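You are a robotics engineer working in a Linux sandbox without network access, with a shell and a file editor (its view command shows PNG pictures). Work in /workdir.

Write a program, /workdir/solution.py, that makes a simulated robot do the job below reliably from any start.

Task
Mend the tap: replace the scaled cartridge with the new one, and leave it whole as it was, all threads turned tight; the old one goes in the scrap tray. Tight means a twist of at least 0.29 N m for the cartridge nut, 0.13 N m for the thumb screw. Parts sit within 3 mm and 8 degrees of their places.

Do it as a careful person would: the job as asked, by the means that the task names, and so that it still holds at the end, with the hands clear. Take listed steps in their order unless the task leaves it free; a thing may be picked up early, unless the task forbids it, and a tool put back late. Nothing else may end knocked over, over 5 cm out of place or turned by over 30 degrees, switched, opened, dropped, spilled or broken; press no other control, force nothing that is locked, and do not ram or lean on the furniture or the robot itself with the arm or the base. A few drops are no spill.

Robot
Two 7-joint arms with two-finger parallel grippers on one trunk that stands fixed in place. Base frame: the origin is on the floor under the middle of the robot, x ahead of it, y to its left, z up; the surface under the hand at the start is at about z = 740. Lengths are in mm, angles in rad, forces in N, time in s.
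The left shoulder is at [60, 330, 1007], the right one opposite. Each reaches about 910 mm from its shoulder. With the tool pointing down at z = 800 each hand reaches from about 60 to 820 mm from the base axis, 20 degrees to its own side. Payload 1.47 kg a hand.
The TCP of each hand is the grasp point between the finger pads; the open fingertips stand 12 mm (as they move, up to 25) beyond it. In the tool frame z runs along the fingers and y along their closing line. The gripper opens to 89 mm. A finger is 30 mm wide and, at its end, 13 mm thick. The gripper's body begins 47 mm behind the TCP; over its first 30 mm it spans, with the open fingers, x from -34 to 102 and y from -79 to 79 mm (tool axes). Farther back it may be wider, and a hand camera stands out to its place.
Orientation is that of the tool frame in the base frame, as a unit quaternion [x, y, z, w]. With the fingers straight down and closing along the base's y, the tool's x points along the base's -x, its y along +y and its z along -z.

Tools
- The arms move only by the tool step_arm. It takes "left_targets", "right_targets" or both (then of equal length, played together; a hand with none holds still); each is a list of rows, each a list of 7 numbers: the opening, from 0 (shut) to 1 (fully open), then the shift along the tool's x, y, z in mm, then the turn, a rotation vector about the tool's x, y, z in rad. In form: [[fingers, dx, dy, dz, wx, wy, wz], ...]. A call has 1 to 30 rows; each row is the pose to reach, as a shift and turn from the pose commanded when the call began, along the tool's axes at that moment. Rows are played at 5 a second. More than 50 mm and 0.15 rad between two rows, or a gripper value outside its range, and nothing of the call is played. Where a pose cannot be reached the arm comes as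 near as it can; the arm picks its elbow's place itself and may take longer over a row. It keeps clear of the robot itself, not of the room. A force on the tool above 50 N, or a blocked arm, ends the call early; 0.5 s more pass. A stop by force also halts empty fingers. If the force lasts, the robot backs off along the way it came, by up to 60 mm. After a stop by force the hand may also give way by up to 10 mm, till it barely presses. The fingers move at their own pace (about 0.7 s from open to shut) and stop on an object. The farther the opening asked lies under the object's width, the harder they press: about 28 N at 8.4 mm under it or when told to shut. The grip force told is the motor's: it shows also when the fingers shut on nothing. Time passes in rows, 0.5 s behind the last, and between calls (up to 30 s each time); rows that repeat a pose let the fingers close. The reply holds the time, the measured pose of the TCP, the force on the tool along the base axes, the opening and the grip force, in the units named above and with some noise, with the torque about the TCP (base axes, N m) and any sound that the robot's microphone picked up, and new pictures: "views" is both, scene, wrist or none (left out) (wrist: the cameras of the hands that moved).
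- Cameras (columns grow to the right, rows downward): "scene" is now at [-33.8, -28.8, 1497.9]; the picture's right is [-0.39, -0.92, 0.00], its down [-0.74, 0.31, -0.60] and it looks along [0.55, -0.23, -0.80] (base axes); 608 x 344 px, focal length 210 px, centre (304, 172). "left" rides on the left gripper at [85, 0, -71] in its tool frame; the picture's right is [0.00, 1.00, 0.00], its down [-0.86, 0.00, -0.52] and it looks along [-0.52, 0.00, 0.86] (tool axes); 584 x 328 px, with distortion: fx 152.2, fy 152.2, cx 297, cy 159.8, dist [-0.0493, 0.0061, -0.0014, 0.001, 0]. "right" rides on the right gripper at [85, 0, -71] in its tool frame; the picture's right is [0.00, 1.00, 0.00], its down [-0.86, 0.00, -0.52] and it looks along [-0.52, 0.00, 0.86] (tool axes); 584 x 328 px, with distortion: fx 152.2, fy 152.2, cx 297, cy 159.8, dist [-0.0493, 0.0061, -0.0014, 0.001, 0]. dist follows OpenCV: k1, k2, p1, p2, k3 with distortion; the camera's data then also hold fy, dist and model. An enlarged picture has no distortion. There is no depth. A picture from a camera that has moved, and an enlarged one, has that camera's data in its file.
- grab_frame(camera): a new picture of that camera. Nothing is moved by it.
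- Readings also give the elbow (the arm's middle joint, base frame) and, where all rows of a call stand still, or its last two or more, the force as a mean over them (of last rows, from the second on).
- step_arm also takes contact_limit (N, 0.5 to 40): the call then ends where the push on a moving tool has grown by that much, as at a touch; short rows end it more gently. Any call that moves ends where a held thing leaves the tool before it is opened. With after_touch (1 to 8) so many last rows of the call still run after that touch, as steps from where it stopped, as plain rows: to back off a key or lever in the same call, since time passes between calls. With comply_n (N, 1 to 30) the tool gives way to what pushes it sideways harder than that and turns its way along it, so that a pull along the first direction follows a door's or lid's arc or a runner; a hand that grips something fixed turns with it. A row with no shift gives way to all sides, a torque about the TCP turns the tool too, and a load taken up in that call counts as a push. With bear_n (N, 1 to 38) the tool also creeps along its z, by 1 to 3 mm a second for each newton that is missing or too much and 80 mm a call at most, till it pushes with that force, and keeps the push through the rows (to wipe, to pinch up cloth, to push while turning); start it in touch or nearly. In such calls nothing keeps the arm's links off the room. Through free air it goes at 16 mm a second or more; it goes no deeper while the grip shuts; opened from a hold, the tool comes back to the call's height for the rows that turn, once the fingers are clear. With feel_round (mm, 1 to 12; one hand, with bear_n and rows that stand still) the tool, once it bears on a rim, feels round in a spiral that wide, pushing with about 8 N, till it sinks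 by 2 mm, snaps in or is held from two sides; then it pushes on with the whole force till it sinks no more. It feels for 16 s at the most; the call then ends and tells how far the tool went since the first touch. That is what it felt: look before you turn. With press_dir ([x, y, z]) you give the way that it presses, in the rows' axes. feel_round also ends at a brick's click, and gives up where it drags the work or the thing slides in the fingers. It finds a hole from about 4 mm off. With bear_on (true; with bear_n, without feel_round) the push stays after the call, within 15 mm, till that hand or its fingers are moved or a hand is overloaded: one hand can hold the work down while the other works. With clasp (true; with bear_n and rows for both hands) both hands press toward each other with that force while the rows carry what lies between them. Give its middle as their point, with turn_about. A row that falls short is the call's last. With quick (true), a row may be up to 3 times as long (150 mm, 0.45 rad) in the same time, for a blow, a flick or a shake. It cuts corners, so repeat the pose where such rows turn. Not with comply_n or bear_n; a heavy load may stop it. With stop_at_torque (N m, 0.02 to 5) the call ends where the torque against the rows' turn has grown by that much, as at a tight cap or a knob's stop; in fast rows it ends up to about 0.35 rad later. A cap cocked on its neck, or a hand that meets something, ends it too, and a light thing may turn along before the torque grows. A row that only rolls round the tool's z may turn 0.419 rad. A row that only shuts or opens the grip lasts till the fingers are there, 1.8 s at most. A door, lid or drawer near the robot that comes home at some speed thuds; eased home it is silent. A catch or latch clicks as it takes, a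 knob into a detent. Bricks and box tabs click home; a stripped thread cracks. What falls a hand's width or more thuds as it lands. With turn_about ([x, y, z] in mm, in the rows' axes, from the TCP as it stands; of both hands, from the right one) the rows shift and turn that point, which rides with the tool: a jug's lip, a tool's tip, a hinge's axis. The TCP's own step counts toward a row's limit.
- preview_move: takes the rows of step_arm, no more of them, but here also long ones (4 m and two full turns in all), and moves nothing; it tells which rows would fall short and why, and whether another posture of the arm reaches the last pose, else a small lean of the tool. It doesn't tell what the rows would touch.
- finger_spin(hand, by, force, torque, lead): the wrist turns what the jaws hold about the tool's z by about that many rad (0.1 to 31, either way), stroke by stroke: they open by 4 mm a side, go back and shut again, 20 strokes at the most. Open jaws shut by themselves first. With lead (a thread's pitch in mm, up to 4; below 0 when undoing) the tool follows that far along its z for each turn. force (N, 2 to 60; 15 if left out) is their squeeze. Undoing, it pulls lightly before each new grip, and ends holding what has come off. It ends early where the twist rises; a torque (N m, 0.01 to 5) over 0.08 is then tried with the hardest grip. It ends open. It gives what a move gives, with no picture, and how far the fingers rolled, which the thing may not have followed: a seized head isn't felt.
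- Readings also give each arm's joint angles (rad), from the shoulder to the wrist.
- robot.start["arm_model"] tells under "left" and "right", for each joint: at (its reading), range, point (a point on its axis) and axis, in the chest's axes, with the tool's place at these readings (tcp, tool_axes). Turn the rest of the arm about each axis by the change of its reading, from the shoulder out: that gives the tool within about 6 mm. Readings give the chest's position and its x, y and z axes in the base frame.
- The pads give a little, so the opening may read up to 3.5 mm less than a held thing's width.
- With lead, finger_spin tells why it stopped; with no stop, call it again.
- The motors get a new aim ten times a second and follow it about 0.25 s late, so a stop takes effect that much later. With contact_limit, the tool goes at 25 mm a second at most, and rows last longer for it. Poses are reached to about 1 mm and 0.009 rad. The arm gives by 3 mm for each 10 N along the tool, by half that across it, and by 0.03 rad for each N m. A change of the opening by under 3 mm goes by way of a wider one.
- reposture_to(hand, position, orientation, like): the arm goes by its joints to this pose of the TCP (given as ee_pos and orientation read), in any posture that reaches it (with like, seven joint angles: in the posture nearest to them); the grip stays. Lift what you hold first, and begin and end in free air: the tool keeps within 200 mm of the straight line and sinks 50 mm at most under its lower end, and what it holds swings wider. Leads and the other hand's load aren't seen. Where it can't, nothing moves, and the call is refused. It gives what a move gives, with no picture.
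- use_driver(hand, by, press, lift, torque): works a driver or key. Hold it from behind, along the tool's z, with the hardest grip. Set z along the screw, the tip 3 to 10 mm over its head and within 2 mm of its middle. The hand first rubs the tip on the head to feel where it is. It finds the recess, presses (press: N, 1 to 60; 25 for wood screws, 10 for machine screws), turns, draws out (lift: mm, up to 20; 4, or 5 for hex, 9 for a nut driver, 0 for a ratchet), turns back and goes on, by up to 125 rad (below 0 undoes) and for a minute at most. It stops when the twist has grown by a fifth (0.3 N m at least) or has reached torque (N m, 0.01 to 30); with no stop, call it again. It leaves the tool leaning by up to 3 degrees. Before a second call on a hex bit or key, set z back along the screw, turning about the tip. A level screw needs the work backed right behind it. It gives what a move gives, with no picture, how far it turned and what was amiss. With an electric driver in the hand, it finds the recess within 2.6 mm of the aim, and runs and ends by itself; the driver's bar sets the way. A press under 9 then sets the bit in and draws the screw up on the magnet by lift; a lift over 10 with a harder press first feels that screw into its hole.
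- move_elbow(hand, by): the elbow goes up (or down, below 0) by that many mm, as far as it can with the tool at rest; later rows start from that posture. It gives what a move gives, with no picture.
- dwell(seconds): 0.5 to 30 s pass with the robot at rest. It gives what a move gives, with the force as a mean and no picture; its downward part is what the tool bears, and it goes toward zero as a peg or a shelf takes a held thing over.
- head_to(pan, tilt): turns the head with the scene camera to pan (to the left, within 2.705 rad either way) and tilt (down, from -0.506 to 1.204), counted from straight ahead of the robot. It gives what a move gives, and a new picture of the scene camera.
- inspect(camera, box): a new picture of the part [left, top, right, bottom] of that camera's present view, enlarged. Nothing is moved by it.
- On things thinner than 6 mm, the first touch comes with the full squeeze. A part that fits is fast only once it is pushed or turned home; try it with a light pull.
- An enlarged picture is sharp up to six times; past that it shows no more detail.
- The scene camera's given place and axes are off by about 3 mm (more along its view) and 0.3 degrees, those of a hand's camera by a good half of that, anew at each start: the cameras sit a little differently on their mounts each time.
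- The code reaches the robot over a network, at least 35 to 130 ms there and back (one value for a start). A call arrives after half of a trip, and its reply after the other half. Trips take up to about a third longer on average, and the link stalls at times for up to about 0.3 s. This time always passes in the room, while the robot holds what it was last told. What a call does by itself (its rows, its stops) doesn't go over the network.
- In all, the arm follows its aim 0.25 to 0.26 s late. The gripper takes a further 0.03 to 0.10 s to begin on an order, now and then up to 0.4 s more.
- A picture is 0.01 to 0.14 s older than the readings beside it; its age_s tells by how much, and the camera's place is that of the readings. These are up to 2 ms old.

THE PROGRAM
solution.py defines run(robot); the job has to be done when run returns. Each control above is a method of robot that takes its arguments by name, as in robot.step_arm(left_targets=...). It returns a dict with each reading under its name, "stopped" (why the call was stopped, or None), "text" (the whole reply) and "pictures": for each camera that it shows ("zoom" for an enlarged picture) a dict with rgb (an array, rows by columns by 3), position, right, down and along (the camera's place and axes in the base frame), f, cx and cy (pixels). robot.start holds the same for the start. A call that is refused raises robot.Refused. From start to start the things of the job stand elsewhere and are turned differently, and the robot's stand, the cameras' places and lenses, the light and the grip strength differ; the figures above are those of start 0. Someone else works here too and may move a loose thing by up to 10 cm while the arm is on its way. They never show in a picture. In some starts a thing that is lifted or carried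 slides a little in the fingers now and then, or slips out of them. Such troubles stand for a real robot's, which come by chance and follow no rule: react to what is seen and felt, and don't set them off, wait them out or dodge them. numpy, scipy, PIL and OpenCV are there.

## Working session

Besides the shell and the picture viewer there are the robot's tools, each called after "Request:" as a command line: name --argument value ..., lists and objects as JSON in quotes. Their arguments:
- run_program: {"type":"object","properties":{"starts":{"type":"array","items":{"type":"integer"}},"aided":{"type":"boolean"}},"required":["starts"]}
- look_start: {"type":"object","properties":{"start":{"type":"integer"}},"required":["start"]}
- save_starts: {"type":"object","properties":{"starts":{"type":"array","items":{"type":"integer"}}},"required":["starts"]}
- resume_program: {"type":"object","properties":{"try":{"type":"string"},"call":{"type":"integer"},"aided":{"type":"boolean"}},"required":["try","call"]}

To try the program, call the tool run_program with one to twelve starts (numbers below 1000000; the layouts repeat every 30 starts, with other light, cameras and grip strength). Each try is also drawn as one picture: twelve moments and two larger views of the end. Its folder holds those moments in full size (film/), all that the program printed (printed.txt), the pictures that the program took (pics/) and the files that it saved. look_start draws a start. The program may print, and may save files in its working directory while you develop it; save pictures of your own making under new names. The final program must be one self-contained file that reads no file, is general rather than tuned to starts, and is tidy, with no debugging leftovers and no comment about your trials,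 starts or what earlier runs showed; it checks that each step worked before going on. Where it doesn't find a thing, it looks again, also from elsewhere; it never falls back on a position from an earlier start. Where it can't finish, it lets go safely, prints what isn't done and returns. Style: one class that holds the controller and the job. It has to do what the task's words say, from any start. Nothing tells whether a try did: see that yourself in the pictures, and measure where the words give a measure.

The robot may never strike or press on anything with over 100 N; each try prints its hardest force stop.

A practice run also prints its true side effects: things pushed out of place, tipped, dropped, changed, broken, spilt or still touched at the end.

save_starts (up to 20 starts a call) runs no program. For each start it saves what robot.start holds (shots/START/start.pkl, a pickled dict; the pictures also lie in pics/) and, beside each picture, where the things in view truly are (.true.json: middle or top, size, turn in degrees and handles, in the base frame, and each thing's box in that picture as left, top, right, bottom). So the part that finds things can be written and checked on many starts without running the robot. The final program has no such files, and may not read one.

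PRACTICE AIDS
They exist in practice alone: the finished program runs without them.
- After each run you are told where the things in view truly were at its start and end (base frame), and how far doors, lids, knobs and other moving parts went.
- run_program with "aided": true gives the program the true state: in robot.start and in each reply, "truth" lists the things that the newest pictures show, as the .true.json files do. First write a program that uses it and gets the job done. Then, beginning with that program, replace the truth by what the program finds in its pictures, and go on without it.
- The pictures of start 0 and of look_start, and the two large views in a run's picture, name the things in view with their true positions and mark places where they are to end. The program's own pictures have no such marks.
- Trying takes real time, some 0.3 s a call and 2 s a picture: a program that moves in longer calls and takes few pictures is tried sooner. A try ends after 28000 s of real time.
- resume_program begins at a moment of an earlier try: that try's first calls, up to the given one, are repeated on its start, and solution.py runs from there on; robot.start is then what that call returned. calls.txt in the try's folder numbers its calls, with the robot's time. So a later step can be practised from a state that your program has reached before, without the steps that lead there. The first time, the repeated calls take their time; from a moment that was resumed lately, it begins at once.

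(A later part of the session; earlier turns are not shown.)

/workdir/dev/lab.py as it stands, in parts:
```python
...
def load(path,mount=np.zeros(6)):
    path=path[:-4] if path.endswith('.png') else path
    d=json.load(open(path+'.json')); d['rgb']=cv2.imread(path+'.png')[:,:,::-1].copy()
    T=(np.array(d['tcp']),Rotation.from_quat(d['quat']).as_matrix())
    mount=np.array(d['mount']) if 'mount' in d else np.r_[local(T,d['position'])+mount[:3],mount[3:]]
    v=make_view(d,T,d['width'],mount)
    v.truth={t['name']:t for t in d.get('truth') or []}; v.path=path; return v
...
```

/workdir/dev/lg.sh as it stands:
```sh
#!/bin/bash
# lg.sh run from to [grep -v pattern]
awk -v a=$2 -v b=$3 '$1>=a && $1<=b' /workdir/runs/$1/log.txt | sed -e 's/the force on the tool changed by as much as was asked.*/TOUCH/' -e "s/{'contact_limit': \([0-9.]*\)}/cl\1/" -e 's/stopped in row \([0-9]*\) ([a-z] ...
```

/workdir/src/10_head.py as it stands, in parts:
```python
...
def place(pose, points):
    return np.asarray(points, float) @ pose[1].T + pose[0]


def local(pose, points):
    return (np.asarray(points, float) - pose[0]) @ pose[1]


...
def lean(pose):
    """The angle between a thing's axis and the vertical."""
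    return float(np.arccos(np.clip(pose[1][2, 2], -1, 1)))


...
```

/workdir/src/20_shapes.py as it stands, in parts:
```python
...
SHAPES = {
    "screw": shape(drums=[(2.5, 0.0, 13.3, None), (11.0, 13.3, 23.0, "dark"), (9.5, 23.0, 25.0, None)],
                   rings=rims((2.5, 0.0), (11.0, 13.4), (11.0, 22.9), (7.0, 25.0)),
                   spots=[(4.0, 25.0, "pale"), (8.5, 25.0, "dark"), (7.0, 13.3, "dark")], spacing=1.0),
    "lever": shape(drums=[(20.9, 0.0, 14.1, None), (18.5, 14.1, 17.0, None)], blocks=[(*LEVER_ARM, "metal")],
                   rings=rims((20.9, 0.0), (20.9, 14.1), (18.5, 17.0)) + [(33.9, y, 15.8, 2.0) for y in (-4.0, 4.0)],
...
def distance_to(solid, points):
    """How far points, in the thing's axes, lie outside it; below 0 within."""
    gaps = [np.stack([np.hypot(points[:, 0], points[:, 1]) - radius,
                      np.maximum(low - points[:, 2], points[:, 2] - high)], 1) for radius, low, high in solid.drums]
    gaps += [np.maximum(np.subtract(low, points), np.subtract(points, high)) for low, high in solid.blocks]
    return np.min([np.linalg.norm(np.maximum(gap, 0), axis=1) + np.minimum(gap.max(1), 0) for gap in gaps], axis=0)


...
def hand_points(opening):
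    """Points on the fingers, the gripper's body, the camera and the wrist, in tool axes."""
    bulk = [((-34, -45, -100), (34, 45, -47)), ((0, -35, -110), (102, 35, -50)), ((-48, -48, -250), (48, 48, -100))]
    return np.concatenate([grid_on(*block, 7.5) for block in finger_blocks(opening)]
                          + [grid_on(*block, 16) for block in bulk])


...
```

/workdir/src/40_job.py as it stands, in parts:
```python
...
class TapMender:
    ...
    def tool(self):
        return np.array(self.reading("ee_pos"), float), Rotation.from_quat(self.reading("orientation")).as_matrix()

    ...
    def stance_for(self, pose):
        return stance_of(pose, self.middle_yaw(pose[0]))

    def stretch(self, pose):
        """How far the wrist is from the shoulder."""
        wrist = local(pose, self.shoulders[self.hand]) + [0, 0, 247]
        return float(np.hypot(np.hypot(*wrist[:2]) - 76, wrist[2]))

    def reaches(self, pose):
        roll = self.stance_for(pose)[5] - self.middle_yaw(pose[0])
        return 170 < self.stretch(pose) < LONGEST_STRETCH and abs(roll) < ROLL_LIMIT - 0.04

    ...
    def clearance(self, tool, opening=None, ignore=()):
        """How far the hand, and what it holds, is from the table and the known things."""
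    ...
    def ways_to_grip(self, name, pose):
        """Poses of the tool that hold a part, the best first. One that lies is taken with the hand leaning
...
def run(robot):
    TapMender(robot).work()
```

```bash
cd /workdir && dev/lg.sh 019_start17 60 260 '> examine\|< examine\|> locate\|> in_hand\|spot board\|spot tray' | head -120
```

```text
 68 . 23 r [416.7 -180. 1119.7] t0.00 y-0.60 j-2.10 F [0.2, -0.2, 0.1] Mz 0.01 w 88.8 0.0 
 68 > prepare r
 93 . 11 r [330.3 -440.5 1100. ] t0.00 y-0.95 j-2.24 F [0.5, 0.2, -0.4] Mz 0.05 w 88.8 0.0 
 93 > find_socket l
 97 . 16 l [360.2 59. 1150.8] t0.00 y-0.00 j-2.47 F [0.1, 0.3, -0.4] Mz 0.02 w 88.8 0.1 
 97 spot socket [v14] 1 [([507.7 365.5 754.5] ln0.00 x-0.00 z-0.29) 0.01] 0.3s
 97 spot socket [v15] 1 [([446.4 221.4 754.5] ln0.00 x-0.00 z2.96) 0.58] 0.4s
 97 < find_socket False 
 102 . 3 l [360.2 59.1 1149.5] t0.00 y-0.00 j-2.47 F [-0.1, 0.2, 0.3] Mz -0.01 w 88.8 0.0 
 102 spot new [v17] 22 [([421.7 164.6 757.6] ln1.57 x-2.97 z-1.30) 0.32] ERR[-1.4 0.8 0. ] t90/90 dyaw -92 1.4s
 102 spot new [v18] 22 [([560.7 658.1 756.7] ln1.55 x-1.67 z-1.54) 0.22] ERR[129.7 493.1 0.1] t88/90 dyaw -17 1.4s
 102 spot new [v19] 22 [([562.8 636.8 757.5] ln1.57 x-1.60 z0.07) 0.16] ERR[163.7 507.2 0. ] t90/90 dyaw -13 1.7s
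 111 . 15 l [432.2 133.4 855.2] t0.00 y-0.00 j-2.65 F [-0.1, -0.4, -0.7] Mz 0.02 w 88.8 0.0 
 111 spot new [v20] 1 [([423.3 165.1 757.6] ln1.57 x3.10 z-1.33) 0.41] ERR[-0.7 1.1 0. ] t90/90 dyaw -104 0.6s
 111 spot new [v20] 22 [([423. 165.1 757.7] ln1.58 x1.06 z-1.32) 0.40] ERR[-0.8 1.1 0. ] t90/90 dyaw 138 1.4s
 117 . 14 l [431.3 133.6 846.4] t0.00 y2.01 j-0.64 F [-0.1, 0.3, 0.7] Mz -0.01 w 88.8 0.0 
 117 spot new [v21 v20] 1 [([423.6 165. 756.6] ln1.56 x0.20 z-1.34) 0.42] ERR[-0.4 0.9 -0.6] t89/90 dyaw 89 0.8s
 117 < locate ([423.8 165. 756.7] ln1.56 x0.18 z-1.35) ERR[-0.5 0.9 -0.3] t89/90 dyaw 88
 117 > pick_up l new ([423.8 165. 756.7] ln1.56 x0.18 z-1.35)
 122 . 15 l [429.3 141.2 806.6] t0.00 y4.94 j2.29 F [1.0, -0.9, -0.2] Mz 0.01 w 49.9 0.0 
 124 . 7 l [428. 140.8 771.5] t0.00 y4.94 j2.32 F [-0.5, -0.1, -1.0] Mz 0.0 w 49.9 0.0 cl5 
 125 . 1 l [428. 140.8 771.6] t0.00 y4.94 j2.32 F [-0.4, 0.1, -0.2] Mz 0.01 w 34.6 28.4 
 125 > lift l
 126 . 3 l [428.9 141.3 786.3] t0.00 y4.94 j2.31 F [0.7, -0.7, -0.2] Mz 0.0 w 34.6 28.1 cl35 
 126 > park l
 132 . 26 l [393.2 -2.9 857.5] t0.02 y1.26 j-1.08 F [0.6, -0.5, 0.5] Mz -0.01 w 34.6 28.1 
 132 > is_bare l
 132 < is_bare True 
 132 > set_down l [397. 4.9 740.5] 1.26 1.57
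 134 . 7 l [394.9 -3.1 793.9] t0.02 y1.26 j-1.04 F [0.0, 0.6, -1.2] Mz -0.04 w 34.6 28.4 
 134 spot new [v23] 1 [([388.6 -25.3 779.2] ln1.57 x2.83 z1.27) 0.49] ERR[0.9 0.4 -1.1] t89/91 dyaw 89 0.4s
 134 spot new [v23] 9 [([387.7 -26.2 783.6] ln1.65 x3.11 z1.26) 0.66] ERR[0.3 -0.9 0.5] t94/91 dyaw 106 1.0s
 134 < in_hand 0.66 ([24. -0.2 10.8] ln1.51 x1.36 z3.14)ERR[0.3 -0.9 0.5] t94/91 dyaw 106
 137 . 2 l [394.5 -4. 781.6] t0.06 y1.26 j-0.93 F [-0.2, 0.0, -0.4] Mz 0.02 w 34.6 28.1 cl4 
 139 . 7 l [393.5 -4.7 773.1] t0.06 y1.26 j-0.92 F [-0.3, 0.8, 0.6] Mz 0.01 w 34.6 28.3 cl2.5 r5 TOUCH
 139 > let_go l
 139 . 1 l [393.4 -4.6 773.7] t0.06 y1.26 j-0.92 F [0.3, -0.8, -0.9] Mz 0.01 w 34.6 27.9 
 140 . 1 l [393.5 -4.7 773.9] t0.06 y1.26 j-0.92 F [0.6, 0.6, -0.6] Mz -0.01 w 47.6 0.1 
 142 . 4 l [390.7 -6.3 812.3] t0.06 y1.26 j-0.95 F [-0.9, 0.6, -0.3] Mz -0.02 w 47.6 0.0 
 142 > take_off l screw
 145 . 12 l [547.8 49.1 936.4] t0.01 y1.26 j-1.33 F [-0.3, -0.5, 0.7] Mz 0.0 w 88.8 0.0 
 145 spot screw [v24] 1 [([547.1 49.9 869.6] ln0.00 x-3.14 z-0.80) 0.72] ERR[0.1 -0.1 1.1] t0/0 dyaw 0 0.6s
 145 < locate ([547.1 49.9 869.6] ln0.00 x-3.14 z-0.80) ERR[0.1 -0.1 1.1] t0/0 dyaw 0
 145 > unscrew l screw 0.08
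 148 . 7 l [547.8 49.9 926.6] t0.00 y0.22 j-2.33 F [0.5, 0.6, -0.3] Mz -0.02 w 34.3 0.0 
 149 . 4 l [547.7 49.7 909.8] t0.00 y0.22 j-2.32 F [0.6, -0.2, 1.0] Mz 0.03 w 34.3 0.0 cl5 
 150 . 3 l [546.9 50.9 909.3] t0.00 y-0.26 j-2.79 F [0.5, 0.2, 0.6] Mz -0.01 w 34.3 0.1 
 151 . 1 l [546.7 50.2 909.1] t0.00 y-0.26 j-2.78 F [-0.3, -1.0, 0.5] Mz -0.05 w 22.0 27.8 
 155 . 16 l [546.8 50.2 910. ] t0.00 y5.32 j2.58 F [0.1, 1.4, -6.8] Mz 0.02 w 22.0 28.0 
 156 . 1 l [546.8 50.1 910. ] t0.01 y5.32 j2.58 F [-4.4, 4.1, -1.2] Mz 0.01 w 22.0 28.4 
 158 . 1 l [547. 49.9 910.5] t0.00 y5.33 j2.58 F [0.5, 0.2, 0.3] Mz 0.01 w 32.4 0.0 
 161 . 15 l [547.2 49.9 910.7] t0.00 y-0.06 j-2.59 F [0.6, -0.5, 0.7] Mz 0.02 w 32.4 0.1 
 162 . 1 l [546.8 49.8 910.7] t0.01 y-0.06 j-2.59 F [0.1, 0.0, 1.1] Mz 0.0 w 22.1 27.9 
 166 . 16 l [546.9 50.2 911.6] t0.00 y5.33 j2.60 F [0.6, 2.4, -7.0] Mz -0.04 w 22.1 27.9 
 167 . 1 l [546.9 50.1 911.6] t0.00 y5.33 j2.60 F [-4.0, 4.3, -3.6] Mz 0.03 w 22.1 27.6 
 169 . 1 l [547.1 49.9 912.1] t0.00 y5.33 j2.59 F [0.9, 0.8, -0.9] Mz -0.03 w 32.5 0.2 
 172 . 15 l [547.5 49.5 911.2] t0.00 y-0.06 j-2.59 F [0.6, -0.5, 0.5] Mz 0.01 w 32.5 0.0 
 174 . 1 l [547.5 49.9 911.1] t0.00 y-0.06 j-2.59 F [-0.3, 0.9, -0.3] Mz -0.03 w 21.6 27.7 
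 177 . 16 l [547.6 49.6 911.8] t0.00 y5.32 j2.59 F [0.3, -0.4, -6.8] Mz 0.02 w 21.6 28.1 
 178 . 1 l [547.6 49.6 911.8] t0.00 y5.32 j2.59 F [-2.5, 1.2, -0.6] Mz 0.03 w 21.6 27.9 
 179 . 1 l [547.8 49.5 912.1] t0.00 y5.32 j2.59 F [-0.1, 0.1, 1.3] Mz -0.03 w 31.5 0.0 
 183 . 15 l [547.3 50.1 911.7] t0.00 y-0.07 j-2.59 F [0.6, 0.8, 0.1] Mz 0.01 w 31.5 0.1 
 184 . 1 l [547.1 49.7 911.7] t0.01 y-0.07 j-2.59 F [-0.2, -0.5, 0.4] Mz 0.01 w 21.6 27.5 
 187 . 16 l [546.9 50. 912.5] t0.00 y5.32 j2.59 F [0.9, 1.0, -7.2] Mz 0.04 w 21.6 27.8 
 188 . 1 l [546.9 50. 912.5] t0.00 y5.32 j2.59 F [-2.0, 1.0, -0.2] Mz 0.03 w 21.6 28.0 
 189 . 1 l [547.1 49.9 912.8] t0.00 y5.32 j2.59 F [0.2, 0.4, -0.3] Mz -0.01 w 31.5 0.0 
 193 . 15 l [547.8 49.6 912.9] t0.01 y-0.08 j-2.59 F [0.3, -0.6, 0.1] Mz 0.0 w 31.5 0.1 
 194 . 1 l [547.9 49.8 913. ] t0.01 y-0.07 j-2.59 F [-0.3, 1.3, 0.3] Mz 0.0 w 22.1 28.0 
 198 . 16 l [547.6 48.8 915.7] t0.00 y5.32 j2.60 F [0.7, -0.3, 0.8] Mz 0.01 w 22.1 27.8 
 199 . 3 l [547. 48.8 918.6] t0.00 y5.32 j2.60 F [-0.7, -0.1, -0.5] Mz 0.0 w 22.1 28.4 
 199 > lift l
 200 . 3 l [547.3 49. 934.6] t0.00 y5.32 j2.60 F [-0.1, 0.0, -0.7] Mz -0.03 w 22.1 28.7 cl35 
 200 > park l
 200 > park_screw l
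 204 . 16 l [446.9 221.7 827.6] t0.00 y5.47 j2.59 F [0.7, -0.1, 0.7] Mz 0.01 w 22.1 27.9 
 204 > find_socket l v25
 204 spot socket [v25] 1 [([446.1 221.1 754.6] ln0.00 x0.00 z0.26) 0.61] 0.4s
 204 < find_socket True 
 204 spot screw [v26] 1 [([446.5 222.2 787.1] ln0.00 x2.40 z1.68) 0.84] ERR[0.5 0.2 0.6] t0/1 dyaw -166 0.4s
 204 spot screw [v26] 9 [([446.4 222.2 787.2] ln0.00 x2.40 z1.91) 0.85] ERR[0.4 0.3 0.7] t0/1 dyaw -166 0.8s
 204 < in_hand 0.84 ([0.5 0.1 40.5] ln3.14 x-0.08 z0.05)ERR[0.5 0.2 0.6] t0/1 dyaw -166
 204 > lower_into l ([446.6 220.5 797.1] ln3.14 x2.33 z2.27) 13 3
 207 . 3 l [447. 220.9 812.9] t0.01 y5.47 j2.57 F [0.1, -0.4, -0.7] Mz 0.02 w 22.1 28.0 cl3 
 209 . 7 l [445.9 220.2 797.6] t0.00 y5.47 j2.54 F [-0.1, 0.2, 0.4] Mz -0.02 w 22.1 28.1 cl3 r7 TOUCH
 209 < lower_into 0.52 
 209 > let_go l
 210 . 1 l [445.3 220.5 798.7] t0.00 y5.47 j2.55 F [1.7, 0.1, -0.7] Mz 0.03 w 22.1 28.3 
 210 . 1 l [445.3 220.5 798.2] t0.00 y5.47 j2.54 F [0.5, -0.4, -0.5] Mz 0.0 w 35.7 0.2 
 211 . 1 l [445.7 220.5 815.8] t0.00 y5.47 j2.58 F [0.3, -0.3, 0.0] Mz 0.01 w 35.7 0.1 
 213 . 3 l [445.7 220.6 823.6] t0.00 y5.47 j2.59 F [0.5, -0.4, -0.7] Mz -0.01 w 88.5 0.0 
 213 spot screw [v27] 1 [([445.2 221.2 756.7] ln0.00 x0.00 z1.94) 0.75] ERR[0.2 0.2 0.2] t0/0 dyaw 56 0.5s
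 213 < locate ([445.2 221.2 756.7] ln0.00 x0.00 z1.94) ERR[0.2 0.2 0.2] t0/0 dyaw 56
 213 > take_off l lever
 220 . 27 l [547.6 49.3 924. ] t0.01 y0.00 j-2.88 F [-0.2, -0.2, -0.5] Mz -0.03 w 88.5 0.1 
 220 spot lever [v28] 3 [([546.7 49.8 866.5] ln0.04 x3.14 z-3.13) 0.49] ERR[-0.6 -0.1 1.7] t2/3 dyaw 0 0.6s
 220 < locate ([546.7 49.8 866.5] ln0.04 x3.14 z-3.13) ERR[-0.6 -0.1 1.7] t2/3 dyaw 0
 220 > pick_up l lever ([546.7 49.8 866.5] ln0.04 x3.14 z-3.13)
 222 . 3 l [544.8 50.1 915.2] t0.03 y0.00 j-2.87 F [-0.6, -0.3, 0.1] Mz 0.02 w 54.7 0.1 
 223 . 5 l [545.6 49.7 893.5] t0.03 y0.00 j-2.88 F [0.4, 0.2, 0.7] Mz 0.01 w 54.7 0.0 cl5 
 224 . 1 l [545.5 49.7 893.4] t0.03 y0.00 j-2.88 F [-1.1, -0.5, -0.2] Mz 0.03 w 38.8 28.0 
 224 > lift l
 226 . 5 l [546.1 49.2 918.4] t0.03 y0.00 j-2.87 F [0.8, 0.5, -0.3] Mz 0.02 w 38.8 27.7 cl35 
 226 > park l
 230 . 15 l [426.8 -99.5 852.6] t0.00 y0.04 j-2.54 F [0.0, 0.6, -1.2] Mz 0.01 w 38.8 28.5 
 230 > is_bare l
 230 < is_bare True 
 230 > set_down l [427. -100.1 740.5] 0.05 0.00
 232 . 7 l [427.1 -101.4 789.1] t0.00 y0.04 j-2.59 F [-0.4, -0.6, -1.1] Mz 0.02 w 38.8 27.5 
 232 spot lever [v30] 1 [([427.3 -101.3 762.3] ln0.01 x-3.10 z3.02) 0.65] ERR[-0.8 0.2 1.4] t0/1 dyaw 0 0.4s
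 232 spot lever [v30] 9 [([426.4 -101.4 763. ] ln0.00 x-3.10 z2.16) 0.68] ERR[-1.6 0.3 2.4] t0/1 dyaw 0 0.9s
 232 < in_hand 0.65 ([-0.1 0.1 26.8] ln3.13 x0.00 z0.01)ERR[-0.8 0.2 1.4] t0/1 dyaw 0
 234 . 2 l [428. -99.8 779.1] t0.01 y0.05 j-2.59 F [0.3, 0.3, -0.2] Mz -0.03 w 38.8 27.9 cl4 
 236 . 7 l [427.7 -100.5 768. ] t0.01 y0.05 j-2.60 F [0.1, 0.1, 0.3] Mz 0.0 w 38.8 28.0 cl2.5 r6 TOUCH
 236 > let_go l
 237 . 1 l [427.3 -100.6 768.6] t0.02 y0.05 j-2.60 F [-0.7, -0.1, -0.7] Mz 0.0 w 38.8 28.2 
 238 . 1 l [427.4 -100.6 768.8] t0.01 y0.05 j-2.60 F [0.0, 0.1, 0.8] Mz 0.0 w 53.2 0.0 
 239 . 2 l [428.3 -100. 790.5] t0.01 y0.05 j-2.57 F [-0.5, 0.4, -0.8] Mz 0.02 w 53.2 0.1 
 240 . 3 l [426.9 -100.2 803.4] t0.00 y0.05 j-2.56 F [0.2, 0.5, -0.8] Mz 0.02 w 88.9 0.0 
 240 spot lever [v31] 3 [([427.7 -100.5 742.5] ln0.09 x-3.09 z-3.07) 0.58] ERR[0.1 -0.4 0.8] t5/6 dyaw 0 0.5s
 240 < locate ([427.7 -100.5 742.5] ln0.09 x-3.09 z-3.07) ERR[0.1 -0.4 0.8] t5/6 dyaw 0
```

```bash
cd /workdir && cat > dev/off.py <<'EOF'
exec(open('/workdir/dev/lab.py').read())
exec(open('/workdir/src/40_job.py').read())
import pickle
def job_at(run,n):
    s=int(run.split('start')[1])%30
    R=SimpleNamespace(start=pickle.load(open(f'/workdir/shots/{s}/start.pkl','rb')))
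    job=TapMender(R); d=json.load(open(f'/workdir/runs/{run}/v{n:03d}.json')); job.hand=d['hand']
    job.poses={k:(np.array(p),np.array(r)) for k,(p,r) in d['poses'].items()}; job.table=job.poses['body'][0][2]
    job.held=d['held']; job.grasp=d['grasp'] and tuple(np.array(x) for x in d['grasp']); job.mounts[job.hand]=np.array(d['mount'])
    job.state[job.hand+'_ee_pos']=d['tcp']; job.state[job.hand+'_orientation']=d['quat']; job.state[job.hand+'_width']=d['width']
    job.aims[job.hand]=job.stance_for(job.tool())
    return job
def view(run,n): return load(f'/workdir/runs/{run}/v{n:03d}')
def fits(run): return [json.loads(l) for l in open(f'/workdir/runs/{run}/fits.jsonl')]
def P(f): return np.array(f['p']),np.array(f['R'])
EOF
dev/lg.sh 019_start17 380 520 '> examine\|< examine\|> locate\|> in_hand\|spot board\|spot tray\| \. 1 ' | grep -A28 "put_on . new" | head -60
```

```text
 410 > put_on r new
 417 . 20 r [330.1 -440.1 1100.1] t0.00 y-0.94 j-2.37 F [-0.5, -0.2, 0.4] Mz 0.03 w 89.0 0.0 
 422 . 22 l [398. 7.5 814.6] t0.00 y0.95 j-2.00 F [0.7, 0.2, 0.5] Mz 0.01 w 89.1 0.1 
 422 spot new [v55] 1 [([393.5 -30.3 757.6] ln1.57 x2.84 z1.25) 0.45] ERR[0.4 -0.8 -0.9] t90/90 dyaw 90 0.4s
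 422 spot new [v55] 22 [([393.8 -30.4 757.8] ln1.58 x-0.98 z1.26) 0.45] ERR[0.9 -1. -0.9] t90/90 dyaw -127 1.4s
 429 . 20 l [404. 1.6 815.6] t0.01 y4.33 j1.16 F [-0.1, 0.4, 0.1] Mz 0.03 w 89.1 0.1 
 429 spot new [v56 v55] 1 [([394.6 -30.2 757.3] ln1.57 x-0.29 z1.27) 0.43] ERR[1.6 -0.8 -1.1] t89/90 dyaw -88 1.3s
 429 < locate ([394.7 -30.3 757.4] ln1.57 x-0.29 z1.27) ERR[1.9 -0.9 -1. ] t89/90 dyaw -88
 429 > pick_up l new ([394.7 -30.3 757.4] ln1.57 x-0.29 z1.27)
 435 . 19 l [402.1 -6. 806.4] t0.00 y1.27 j-1.71 F [-0.1, 1.0, -0.1] Mz -0.04 w 50.2 0.0 
 437 . 7 l [401.7 -6.5 772.6] t0.00 y1.27 j-1.75 F [-0.8, 0.8, -0.5] Mz 0.0 w 50.2 0.1 cl5 
 439 > lift l
 440 . 3 l [401.6 -6.9 786. ] t0.00 y1.27 j-1.73 F [-0.4, 0.0, -1.3] Mz -0.01 w 36.1 27.8 cl35 
 440 > park l
 442 . 7 l [394.4 -17.6 857.2] t0.00 y1.24 j-1.65 F [0.6, 0.8, -1.0] Mz 0.01 w 36.1 27.3 
 442 > is_bare l
 442 < is_bare True 
 442 > set_down l [397. -10.1 740.5] 1.24 1.57
 444 . 7 l [394. -18.7 794.4] t0.01 y1.24 j-1.72 F [1.5, 0.7, -0.9] Mz -0.04 w 36.1 27.5 
 444 spot new [v58] 1 [([385.9 -41. 778.8] ln1.56 x-0.34 z1.21) 0.48] ERR[1. -1.3 -1.3] t89/90 dyaw -89 0.4s
 444 spot new [v58] 9 [([386.5 -42. 782.5] ln1.64 x-0.50 z1.23) 0.65] ERR[1. -2.2 -0.2] t94/90 dyaw -98 1.1s
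 444 < in_hand 0.65 ([24.5 -0.5 11.8] ln1.50 x-1.39 z-3.14)ERR[1. -2.2 -0.2] t94/90 dyaw -98
 447 . 2 l [393.6 -19. 783.3] t0.08 y1.24 j-1.66 F [0.3, 0.5, -0.6] Mz -0.03 w 36.1 27.8 cl4 
 449 . 7 l [393.5 -19.1 774. ] t0.07 y1.24 j-1.68 F [0.3, 0.8, 1.0] Mz 0.03 w 36.1 27.7 cl2.5 r5 TOUCH
 449 > let_go l
 452 . 4 l [392.2 -21.3 812.7] t0.07 y1.24 j-1.63 F [-0.1, -0.5, -0.5] Mz 0.04 w 48.8 0.0 
 453 . 3 l [395.9 -9.8 816.6] t0.01 y1.24 j-1.70 F [-0.1, -0.7, 0.4] Mz 0.02 w 88.9 0.0 
 453 spot new [v59] 1 [([388.4 -42.2 757.6] ln1.57 x-0.35 z1.23) 0.48] ERR[0.9 -1.3 -0.9] t90/90 dyaw -90 0.5s
 453 spot new [v59] 22 [([389.1 -42.4 757.5] ln1.57 x-0.29 z1.26) 0.45] ERR[0.2 -1. -0.9] t89/90 dyaw -87 1.0s
```

```bash
cd /workdir && cat > dev/t6.py <<'EOF'
exec(open('/workdir/dev/off.py').read())
job=job_at('019_start17',56); print({k:v[0] for k,v in job.poses.items()})
pose=P([f for f in fits('019_start17') if f['views']==[56,55]][0])
for t in job.ways_to_grip('new',pose)[:12]:
    print(t[0],round(lean((0,-t[1])),2),job.reaches(t),round(job.stretch(t)),[round(job.clearance(t,34+g,('new',)),1) for g in (16,0)], {k: round(distance_to(SHAPES[k],local(p,place(t,hand_points(50)))).min()) for k,p in job.poses.items()})
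EOF
python3 dev/t6.py; dev/lg.sh 019_start20 0 2000 | grep -n -B12 -A25 -m1 "row 1 steps"
```

```text
{'body': array([547.01,  49.92, 740.54]), 'leaflet': array([631.51, 176.8 , 740.  ]), 'tray': array([ 561.44, -153.1 ,  740.54]), 'board': array([472.98, 299.79, 740.53]), 'socket': array([446.12, 221.1 , 754.58]), 'screw': array([445.17, 221.21, 756.67]), 'lever': array([ 427.72, -100.49,  742.48]), 'dome': array([366.47,  95.09, 740.78]), 'nut': array([ 441.94, -190.84,  740.8 ]), 'old': array([ 561.81, -153.09,  744.41])}
[405.13   4.33 768.56] 0.6 True 358 [np.float64(-12.2), np.float64(-12.2)] {'body': -12, 'leaflet': 161, 'tray': 99, 'board': 47, 'socket': 74, 'screw': 66, 'lever': 49, 'dome': 6, 'nut': 137, 'old': 151}
[404.98   3.83 771.34] 0.6 True 357 [np.float64(-12.7), np.float64(-12.7)] {'body': -13, 'leaflet': 162, 'tray': 99, 'board': 49, 'socket': 76, 'screw': 67, 'lever': 49, 'dome': 6, 'nut': 136, 'old': 151}
[404.18   1.21 774.42] 0.6 True 358 [np.float64(-12.4), np.float64(-12.4)] {'body': -12, 'leaflet': 163, 'tray': 97, 'board': 53, 'socket': 80, 'screw': 71, 'lever': 46, 'dome': 7, 'nut': 134, 'old': 149}
[403.22  -1.95 776.68] 0.6 True 358 [np.float64(-12.6), np.float64(-12.6)] {'body': -13, 'leaflet': 164, 'tray': 95, 'board': 56, 'socket': 84, 'screw': 75, 'lever': 43, 'dome': 8, 'nut': 131, 'old': 148}
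[403.06  -2.45 779.46] 0.6 True 358 [np.float64(-12.1), np.float64(-12.1)] {'body': -12, 'leaflet': 165, 'tray': 95, 'board': 58, 'socket': 86, 'screw': 77, 'lever': 44, 'dome': 9, 'nut': 130, 'old': 148}
[405.64   5.99 774.64] 0.6 True 357 [np.float64(-12.8), np.float64(-12.8)] {'body': -13, 'leaflet': 162, 'tray': 100, 'board': 49, 'socket': 76, 'screw': 67, 'lever': 51, 'dome': 8, 'nut': 139, 'old': 152}
[404.71   2.97 769.69] 0.48 True 362 [np.float64(-13.0), np.float64(-13.0)] {'body': -13, 'leaflet': 164, 'tray': 96, 'board': 57, 'socket': 89, 'screw': 80, 'lever': 49, 'dome': 11, 'nut': 137, 'old': 149}
[404.47   2.15 772.39] 0.48 True 362 [np.float64(-12.2), np.float64(-12.2)] {'body': -12, 'leaflet': 165, 'tray': 96, 'board': 59, 'socket': 91, 'screw': 82, 'lever': 48, 'dome': 13, 'nut': 136, 'old': 149}
[403.57  -0.8  775.12] 0.48 True 362 [np.float64(-11.5), np.float64(-11.5)] {'body': -11, 'leaflet': 166, 'tray': 94, 'board': 63, 'socket': 95, 'screw': 86, 'lever': 45, 'dome': 13, 'nut': 133, 'old': 147}
[402.53  -4.19 776.97] 0.48 True 363 [np.float64(-11.3), np.float64(-11.3)] {'body': -11, 'leaflet': 168, 'tray': 92, 'board': 67, 'socket': 99, 'screw': 90, 'lever': 42, 'dome': 13, 'nut': 130, 'old': 145}
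[402.29  -5.01 779.67] 0.48 True 363 [np.float64(-12.1), np.float64(-12.1)] {'body': -12, 'leaflet': 169, 'tray': 92, 'board': 69, 'socket': 101, 'screw': 92, 'lever': 42, 'dome': 15, 'nut': 129, 'old': 145}
[405.01   3.92 775.94] 0.48 True 361 [np.float64(-12.1), np.float64(-12.1)] {'body': -12, 'leaflet': 165, 'tray': 98, 'board': 59, 'socket': 91, 'screw': 82, 'lever': 50, 'dome': 16, 'nut': 138, 'old': 150}
211- 278 > park l
212- 280 . 17 l [426.5 -113.9 922.9] t0.00 y-0.16 j-1.82 F [0.4, 0.1, 0.1] Mz -0.01 w 50.4 28.4 {'OOR': 'row 8 (row 8: joint 1 at its end (1 is at the shoulder); short by 29.0 mm and 0.035 rad)'
213- 280 > is_bare l
214- 280 < is_bare True 
215- 280 > set_down l [402.3 -185. 739.5] -0.07 0.00
216- 281 . 13 l [426.7 -113.5 922.8] t0.00 y-0.16 j-1.82 F [0.2, -0.6, 0.2] Mz -0.02 w 50.4 27.9 {'OOR': 'row 1 (row 1: joint 1 at its end (1 is at the shoulder); short by 12.0 mm and 0.017 rad)
217- 281 > in_hand l
218- 281 spot dome [v44] 1 [([426.5 -113.4 891.9] ln0.00 x-3.07 z2.10) 0.65] ERR[0.5 0.7 -0.1] t0/0 dyaw 0 0.4s
219- 281 spot dome [v44] 9 [([426.6 -113.4 891.8] ln0.01 x-3.07 z1.91) 0.65] ERR[0.6 0.7 -0.2] t0/0 dyaw 0 1.0s
220- 281 < in_hand 0.65 ([0.2 0.2 30.9] ln3.14 x-0.23 z0.52)ERR[0.5 0.7 -0.1] t0/0 dyaw 0
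221- 284 . 16 l [424.9 -116.1 914.7] t0.01 y-0.15 j-1.80 F [-0.1, -0.2, -0.2] Mz -0.03 w 50.4 27.8 cl4 {'OOR': 'row 2 (row 2: joint 1 at its end (1 is at the shoulder); short by 11.0 mm and 0.0 
222- 285 . 30 l [425.2 -117.4 908.2] t0.01 y-0.14 j-1.76 F [0.5, -1.4, -0.4] Mz 0.01 w 50.4 27.6 cl2.5 {'OOR': 'row 3 (row 3: joint 1 at its end (1 is at the shoulder); short by 4.0 mm and 0.0 r
223: 285 ! set_down Refused('row 1 steps farther than a row can; nothing moved')
224- 285 ! park Refused('row 1 steps farther than a row can; nothing moved')
225- 285 ! take_off Refused('row 1 steps farther than a row can; nothing moved')
226- 285 > make_safe l
227- 285 > lift l
228- 286 . 3 l [426.4 -117.5 920.5] t0.01 y-0.13 j-1.76 F [0.2, 0.4, -1.3] Mz -0.02 w 50.4 27.8 cl35 {'OOR': 'row 3 (row 3: joint 1 at its end (1 is at the shoulder); short by 4.0 mm and 0.0 rad
229- 286 > park l
230- 287 . 11 l [426.3 -117.4 920.3] t0.01 y-0.13 j-1.76 F [0.0, 0.2, 0.1] Mz 0.01 w 50.4 27.5 {'OOR': 'row 1 (row 1: joint 1 at its end (1 is at the shoulder); short by 11.0 mm and 0.017 rad)'}
231- 287 > is_bare l
232- 287 < is_bare True 
233- 287 > set_down l [402.3 -185. 739.5] -0.07 0.00
234- 288 . 13 l [426.3 -117.4 920.3] t0.01 y-0.13 j-1.76 F [0.0, -0.4, -0.3] Mz -0.01 w 50.4 27.8 {'OOR': 'row 1 (row 1: joint 1 at its end (1 is at the shoulder); short by 11.0 mm and 0.017 rad
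235- 288 > in_hand l
236- 288 spot dome [v46] 1 [([426.4 -117.8 889.3] ln0.02 x-3.04 z1.92) 0.66] ERR[0.3 -0.5 -0.7] t1/1 dyaw 0 0.4s
237- 288 spot dome [v46] 9 [([426.4 -117.7 889.3] ln0.02 x-3.04 z1.88) 0.66] ERR[0.3 -0.4 -0.7] t1/1 dyaw 0 1.0s
238- 288 < in_hand 0.66 ([0. 0. 31.] ln3.14 x-0.23 z0.87)ERR[0.3 -0.5 -0.7] t1/1 dyaw 0
239- 290 . 16 l [427. -117.6 917. ] t0.01 y-0.13 j-1.76 F [-0.3, 0.2, -0.6] Mz 0.0 w 50.4 27.5 cl4 {'OOR': 'row 1 (row 1: joint 1 at its end (1 is at the shoulder); short by 7.0 mm and 0.0 rad)'
240- 292 . 30 l [428. -118.2 913.1] t0.01 y-0.12 j-1.76 F [-0.5, 0.3, -0.5] Mz 0.02 w 50.4 27.4 cl2.5 {'OOR': 'row 3 (row 3: joint 1 at its end (1 is at the shoulder); short by 5.0 mm and 0.0 ra
241- 292 ! set_down Refused('row 1 steps farther than a row can; nothing moved')
242- 292 ! park Refused('row 1 steps farther than a row can; nothing moved')
243- 292 > lift l
244- 294 . 3 l [428.7 -117.8 927.8] t0.02 y-0.12 j-1.78 F [0.2, -0.2, -0.9] Mz -0.02 w 50.4 27.4 cl35 
245- 295 . 19 l [428.8 -118.2 927.9] t0.02 y1.60 j-0.08 F [0.1, -0.1, -0.4] Mz -0.02 w 50.4 27.8 {'OOR': 'row 6 (row 6: joint 1 at its end (1 is at the shoulder); short by 11.0 mm and 0.052 rad)
246- 299 . 12 l [430.4 -117.3 894.3] t0.02 y1.60 j-0.07 F [0.3, 1.2, -0.2] Mz 0.03 w 50.4 28.0 cl2.5 
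247- 299 > let_go l
248- 300 . 1 l [430.4 -116.5 895.4] t0.02 y1.60 j-0.07 F [-0.2, 0.8, -0.1] Mz 0.01 w 50.4 27.9 
```

```bash
cd /workdir && python3 - <<'EOF'
import pickle,numpy as np
s=pickle.load(open('shots/20/start.pkl','rb'))
for h in ('left','right'):
    m=s['arm_model'][h]
    for k,v in m.items(): print(h,k,np.round(v,3).tolist())
EOF
head -c 600 runs/019_start20/calls.txt; ls runs/019_start20 | grep -v '^v'; grep -h "out of reach" runs/019_start*/log.txt | grep -v move_elbow | sed -e 's/F \[.*{//' | cut -c1-200 | awk '{print}' | grep -o "row [0-9]*: [a-z0-9 ]*" | sed 's/row [0-9]*: //' | sort | uniq -c; grep -c "out of reach" runs/019_start*/log.txt
```

```text
left at [0.87, -0.272, -0.197, 2.035, -0.054, 1.375, -2.451]
left range [[-3.054, 3.054], [-2.025, 2.059], [-3.054, 3.054], [-0.052, 3.159], [-3.054, 3.054], [-1.658, 3.107], [-3.054, 3.054]]
left point [[60.0, 330.0, 0.0], [60.0, 330.0, 0.0], [9.2, 390.3, 282.2], [49.0, 359.0, 296.0], [322.4, 138.8, 305.2], [322.4, 138.8, 305.2], [381.0, 90.4, 208.2]]
left axis [[0.0, 0.0, -1.0], [0.764, 0.645, 0.0], [0.174, -0.206, -0.963], [0.628, 0.777, -0.053], [-0.756, 0.624, 0.195], [0.637, 0.771, 0.0], [-0.0, -0.0, 1.0]]
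1 3.6 s step_arm
2 4.7 s move_elbow
3 8.1 s step_arm
4 9.8 s move_elbow
5 13.6 s step_arm
6 13.7 s inspect
7 20.2 s step_arm
8 20.2 s inspect
9 22.4 s step_arm
10 22.5 s inspect
11 25.1 s step_arm
12 25.2 s inspect
13 27.6 s step_arm
14 27.7 s inspect
15 29.7 s step_arm
16 29.8 s inspect
17 42.4 s step_arm
18 42.4 s inspect
19 47.1 s step_arm
20 47.1 s inspect
21 49.5 s step_arm
22 54.0 s step_arm
23 54.0 s inspect
24 56.5 s step_arm
25 56.6 s inspect
26 58.4 s step_arm
27 58.5 s inspect
28 68.5 s step_arm
29 68.6 s inspect
30 91.6 s step_arm
31 95.4 s step_arm
32 95.5 s inspect
33 98.0 s inspcalls.txt
film
film.png
fits.jsonl
log.txt
pics
printed.txt
solution.py
     16 joint 1 at its end 
      3 the arm is stretched
runs/019_start0/log.txt:2
runs/019_start1/log.txt:4
runs/019_start15/log.txt:2
runs/019_start17/log.txt:2
runs/019_start2/log.txt:2
runs/019_start20/log.txt:19
runs/019_start24/log.txt:2
runs/019_start4/log.txt:2Traceback (most recent call last):
  File "<stdin>", line 5, in <module>
    return _wrapfunc(a, 'round', decimals=decimals, out=out)
    return _wrapit(obj, method, *args, **kwds)
    result = getattr(arr, method)(*args, **kwds)
numpy._core._exceptions._UFuncOutputCastingError: Cannot cast ufunc 'multiply' output from dtype('float64') to dtype('bool') with casting rule 'same_kind'
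```

```bash
cd /workdir && grep -n "slipped\|left the tool" runs/019_start*/log.txt | cut -c1-260 | grep -v "! [a-z_]* Runtime"; echo;  dev/lg.sh 019_start1 0 2000 '> examine\|< examine\|> locate\|> in_hand\|spot board\|spot tray\| \. 1 ' | grep -A75 -m1 "put_on l screw" | cut -c1-170
```

```text
runs/019_start1/log.txt:536: 639   . 27 l [608.   99.2 931.3] t0.00 y4.08 j1.25 F [-1.0, -0.3, -1.0] Mz 0.01 w 0.0 22.8  stopped in row 19 (left hand): the held thing left the tool; the commanded pose is now the measured  {'heard': 'thud', 'stopped in row 19 (
runs/019_start4/log.txt:314: 379   . 26 l [630.6  57.7 897.7] t0.00 y0.71 j-1.84 F [-0.8, -0.9, -1.0] Mz 0.02 w 0.1 22.8  stopped in row 20 (left hand): the held thing left the tool; the commanded pose is now the measured  {'heard': 'thud', 'stopped in row 20 
runs/019_start4/log.txt:532: 574   . 7 l [ 426.1 -247.9  856.6] t0.01 y2.88 j0.78 F [-0.1, -0.2, -0.2] Mz 0.0 w 0.0 19.6  stopped in row 7 (left hand): the held thing left the tool; the commanded pose is now the measured o {'stopped in row 7 (left hand)': 'the

 624 > put_on l screw
 628 . 12 l [609.4 103. 822.9] t0.00 y-0.00 j-2.61 F [0.2, 0.0, 0.4] Mz -0.02 w 88.8 0.2 
 628 spot screw [v57] 1 [([608.4 101.7 756.1] ln0.00 x0.00 z0.42) 0.82] ERR[0.4 0.7 -0.4] t0/0 dyaw 51 0.5s
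 628 < locate ([608.4 101.7 756.1] ln0.00 x0.00 z0.42) ERR[0.4 0.7 -0.4] t0/0 dyaw 51
 628 > pick_up l screw ([608.4 101.7 756.1] ln0.00 x0.00 z0.42)
 630 . 3 l [608.8 102.6 814.4] t0.00 y0.00 j-2.60 F [-0.2, -0.1, -0.1] Mz 0.02 w 37.7 0.1 
 632 . 4 l [610.1 102.4 796.3] t0.00 y0.00 j-2.59 F [0.2, -0.9, -0.2] Mz 0.0 w 37.7 0.0 cl5 
 633 > lift l
 634 . 4 l [608.2 101.9 817.1] t0.00 y0.00 j-2.60 F [0.1, -0.2, -0.5] Mz -0.03 w 22.1 27.8 cl35 
 634 > insert l screw
 639 . 27 l [608. 99.2 931.3] t0.00 y4.08 j1.25 F [-1.0, -0.3, -1.0] Mz 0.01 w 0.0 22.8 r19 the held thing left the tool; the commanded pose is now the measured {'heard':
 639 ! insert RuntimeError('the thumb screw slipped out of the fingers')
 639 ! put_on RuntimeError('the thumb screw slipped out of the fingers')
 639 > make_safe l
 641 . 4 l [609. 99.4 971.8] t0.00 y4.08 j1.26 F [-0.5, -0.3, 0.3] Mz -0.01 w 30.3 0.0 
 641 > put_on l screw
 644 . 14 l [626.7 -28.8 1010.8] t0.00 y3.14 j0.55 F [0.0, 0.5, 0.4] Mz -0.04 w 89.1 0.1 
 644 spot screw [v59] 41 [([642. 175.3 765.3] ln1.57 x2.20 z-0.95) 0.00] ERR[232.2 63.1 13.3] t90/180 dyaw -53 1.6s
 644 spot screw [v60] 41 [([654. 191.1 765.4] ln1.57 x0.61 z-2.51) 0.00] ERR[226.9 81.8 13.3] t90/180 dyaw -144 1.5s
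 644 spot screw [v61] 41 [([639.8 218.8 765.3] ln1.57 x-2.51 z-2.51) 0.00] ERR[212.7 109.4 13.3] t89/180 dyaw 36 1.6s
 644 spot screw [v62] 41 [([636.9 245.4 765.3] ln1.57 x-2.51 z-2.51) 0.00] ERR[209.8 136. 13.3] t89/180 dyaw 36 1.5s
 644 spot screw [v63] 41 [([418.3 101. 765.3] ln3.09 x-3.14 z-0.50) 0.50] ERR[1.8 -1.3 0.8] t176/180 dyaw 0 1.9s
 658 . 16 l [420. 101.7 807.3] t0.00 y3.14 j0.56 F [-0.2, 0.4, -0.5] Mz -0.01 w 89.1 0.1 
 658 spot screw [v64] 1 [([416.5 102.5 765.3] ln3.09 x-3.13 z-0.47) 0.64] ERR[0.1 0.2 0.8] t177/180 dyaw 0 0.5s
 658 spot screw [v64] 41 [([418. 102.5 765.2] ln3.10 x3.14 z-2.58) 0.65] ERR[0.6 0.2 0.7] t177/180 dyaw 0 1.4s
 662 . 9 l [418.1 103.2 808.4] t0.00 y1.27 j-1.28 F [-0.1, 0.4, 0.0] Mz 0.01 w 89.1 0.1 
 662 spot screw [v65 v64] 1 [([417.6 101.4 765.4] ln3.09 x3.14 z1.98) 0.52] ERR[0.4 -0. 0.9] t177/180 dyaw 0 0.9s
 662 < locate ([417.4 102. 765.4] ln3.13 x3.14 z2.24) ERR[0.3 0.2 0.9] t179/180 dyaw 0
 662 > pick_up l screw ([417.4 102. 765.4] ln3.13 x3.14 z2.24)
 668 . 9 l [406.1 103.4 798.9] t0.00 y3.14 j0.58 F [-0.5, 0.1, -0.5] Mz 0.04 w 37.7 0.0 
 670 . 7 l [407.7 102.4 766. ] t0.00 y3.14 j0.55 F [0.9, 0.6, 0.2] Mz -0.04 w 37.7 0.0 cl5 
 671 > lift l
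 672 . 3 l [407.8 103.1 782.6] t0.00 y3.14 j0.56 F [-0.4, -0.5, -1.4] Mz -0.01 w 21.7 27.9 cl35 
 672 > park l
 676 . 18 l [499.5 1.6 851.3] t0.01 y5.11 j2.59 F [-0.1, 0.5, -0.2] Mz -0.03 w 21.7 27.8 
 676 > is_bare l
 676 < is_bare True 
 676 > set_down l [496.9 10.2 740.3] 5.11 3.14
 679 . 7 l [499.8 0.3 787.1] t0.01 y5.11 j2.58 F [1.4, -0.7, -0.4] Mz -0.02 w 21.7 28.4 
 679 spot screw [v67] 1 [([496.3 8.7 786.2] ln3.12 x-1.17 z1.86) 0.64] ERR[0.3 -0.1 -0.2] t179/179 dyaw 0 0.4s
 679 spot screw [v67] 9 [([496.8 7.9 784.8] ln3.14 x-1.17 z2.43) 0.69] ERR[0.7 -1.1 -1.7] t179/179 dyaw 0 0.9s
 679 < in_hand 0.64 ([9.1 0.1 0.9] ln0.01 x-3.14 z-0.09)ERR[0.3 -0.1 -0.2] t179/179 dyaw 0
 683 . 7 l [501.4 1.8 766.3] t0.01 y5.11 j2.57 F [0.8, 0.9, 0.0] Mz -0.02 w 21.7 27.9 cl2.5 r7 TOUCH
 683 > let_go l
 686 . 4 l [500.8 3.2 800.2] t0.01 y5.10 j2.56 F [-0.2, -0.3, -0.7] Mz -0.01 w 36.4 0.0 
 688 . 3 l [496.2 10.4 808. ] t0.00 y5.10 j2.57 F [0.9, 0.5, 0.0] Mz 0.01 w 88.8 0.2 
 688 spot screw [v68] 1 [([498.1 10.4 765.2] ln3.14 x-1.17 z-2.95) 0.74] ERR[0.1 0.4 0.7] t179/180 dyaw 0 0.5s
 688 spot screw [v68] 41 [([498.2 10.1 765.2] ln3.12 x-3.14 z1.80) 0.75] ERR[0.1 0.3 0.7] t178/180 dyaw -111 1.5s
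 694 . 16 l [499. 10.6 806.3] t0.00 y3.16 j0.73 F [-0.1, -0.8, -0.7] Mz -0.01 w 88.8 0.0 
 694 spot screw [v69 v68] 1 [([497. 9.9 765.1] ln3.09 x-3.14 z0.10) 0.59] ERR[-0.3 0. 0.6] t176/180 dyaw -111 1.0s
 694 < locate ([498. 10.2 765.2] ln3.14 x-3.14 z-1.16) ERR[0.1 0.1 0.7] t179/180 dyaw -111
 694 > pick_up l screw ([498. 10.2 765.2] ln3.14 x-3.14 z-1.16)
 699 . 3 l [498.6 10.5 796.9] t0.00 y3.14 j0.71 F [-0.3, -0.5, 0.4] Mz -0.02 w 37.5 0.1 
 701 . 7 l [498.5 10. 766.9] t0.00 y3.14 j0.72 F [-0.4, 0.3, 0.6] Mz 0.03 w 37.5 0.1 cl5 
 702 > lift l
 704 . 5 l [497.4 10.5 792.9] t0.00 y3.14 j0.71 F [0.2, 0.4, -0.1] Mz 0.03 w 21.7 27.4 cl35 
 704 > park l
 707 . 12 l [497.2 -5. 853. ] t0.00 y5.09 j2.56 F [0.7, -0.2, 0.5] Mz -0.01 w 21.7 27.1 
 707 > is_bare l
 707 < is_bare True 
 707 > set_down l [496.9 -4.8 740.3] 5.09 3.14
 709 . 7 l [496.1 -5.8 788.5] t0.00 y5.09 j2.55 F [-0.9, 0.3, -0.7] Mz 0.0 w 21.7 28.0 
 709 spot screw [v71] 1 [([496.6 -6.5 786.5] ln3.13 x-1.19 z1.94) 0.71] ERR[0.5 -0.3 0. ] t179/180 dyaw -112 0.4s
 709 spot screw [v71] 9 [([496.8 -7.1 785.2] ln3.13 x-1.19 z-1.36) 0.75] ERR[0.9 -1.2 -1.3] t179/180 dyaw -112 0.8s
 709 < in_hand 0.71 ([-0.8 0.2 2. ] ln0.02 x3.14 z0.04)ERR[0.5 -0.3 0. ] t179/180 dyaw -112
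 713 . 7 l [497. -4. 767.] t0.02 y5.09 j2.53 F [0.8, -0.5, 1.0] Mz 0.0 w 21.7 27.9 cl2.5 r6 TOUCH
 713 > let_go l
 716 . 4 l [497.7 -3.8 798.4] t0.02 y5.09 j2.54 F [-0.4, -0.2, 0.4] Mz 0.01 w 36.4 0.0 
 718 . 3 l [496.4 -4.1 807.8] t0.00 y5.09 j2.56 F [-0.1, -0.3, -0.5] Mz 0.0 w 88.3 0.1 
 718 spot screw [v72] 1 [([498.5 -4.2 765.3] ln3.14 x-1.19 z0.79) 0.74] ERR[0.5 0.8 0.8] t179/180 dyaw -112 0.5s
 718 spot screw [v72] 41 [([498.7 -4.5 765.2] ln3.12 x-3.14 z1.97) 0.73] ERR[0.6 0.7 0.7] t178/180 dyaw 136 1.4s
 724 . 17 l [498.1 -4.2 848. ] t0.01 y3.14 j0.70 F [-0.1, -0.5, -0.8] Mz 0.03 w 88.3 0.1 
 724 spot screw [v73 v72] 1 [([496.8 -4.3 764.9] ln3.05 x-1.19 z-0.47) 0.48] ERR[-0.2 0.2 0.5] t174/180 dyaw -112 0.9s
 724 < locate ([497. -4.2 765. ] ln3.06 x-1.20 z-0.57) ERR[-0.1 0.2 0.5] t175/180 dyaw -112
 724 > pick_up l screw ([497. -4.2 765. ] ln3.06 x-1.20 z-0.57)
 732 . 13 l [497.8 -4.9 798.9] t0.00 y5.24 j2.67 F [0.2, -0.5, 0.3] Mz -0.02 w 37.6 0.0 
```

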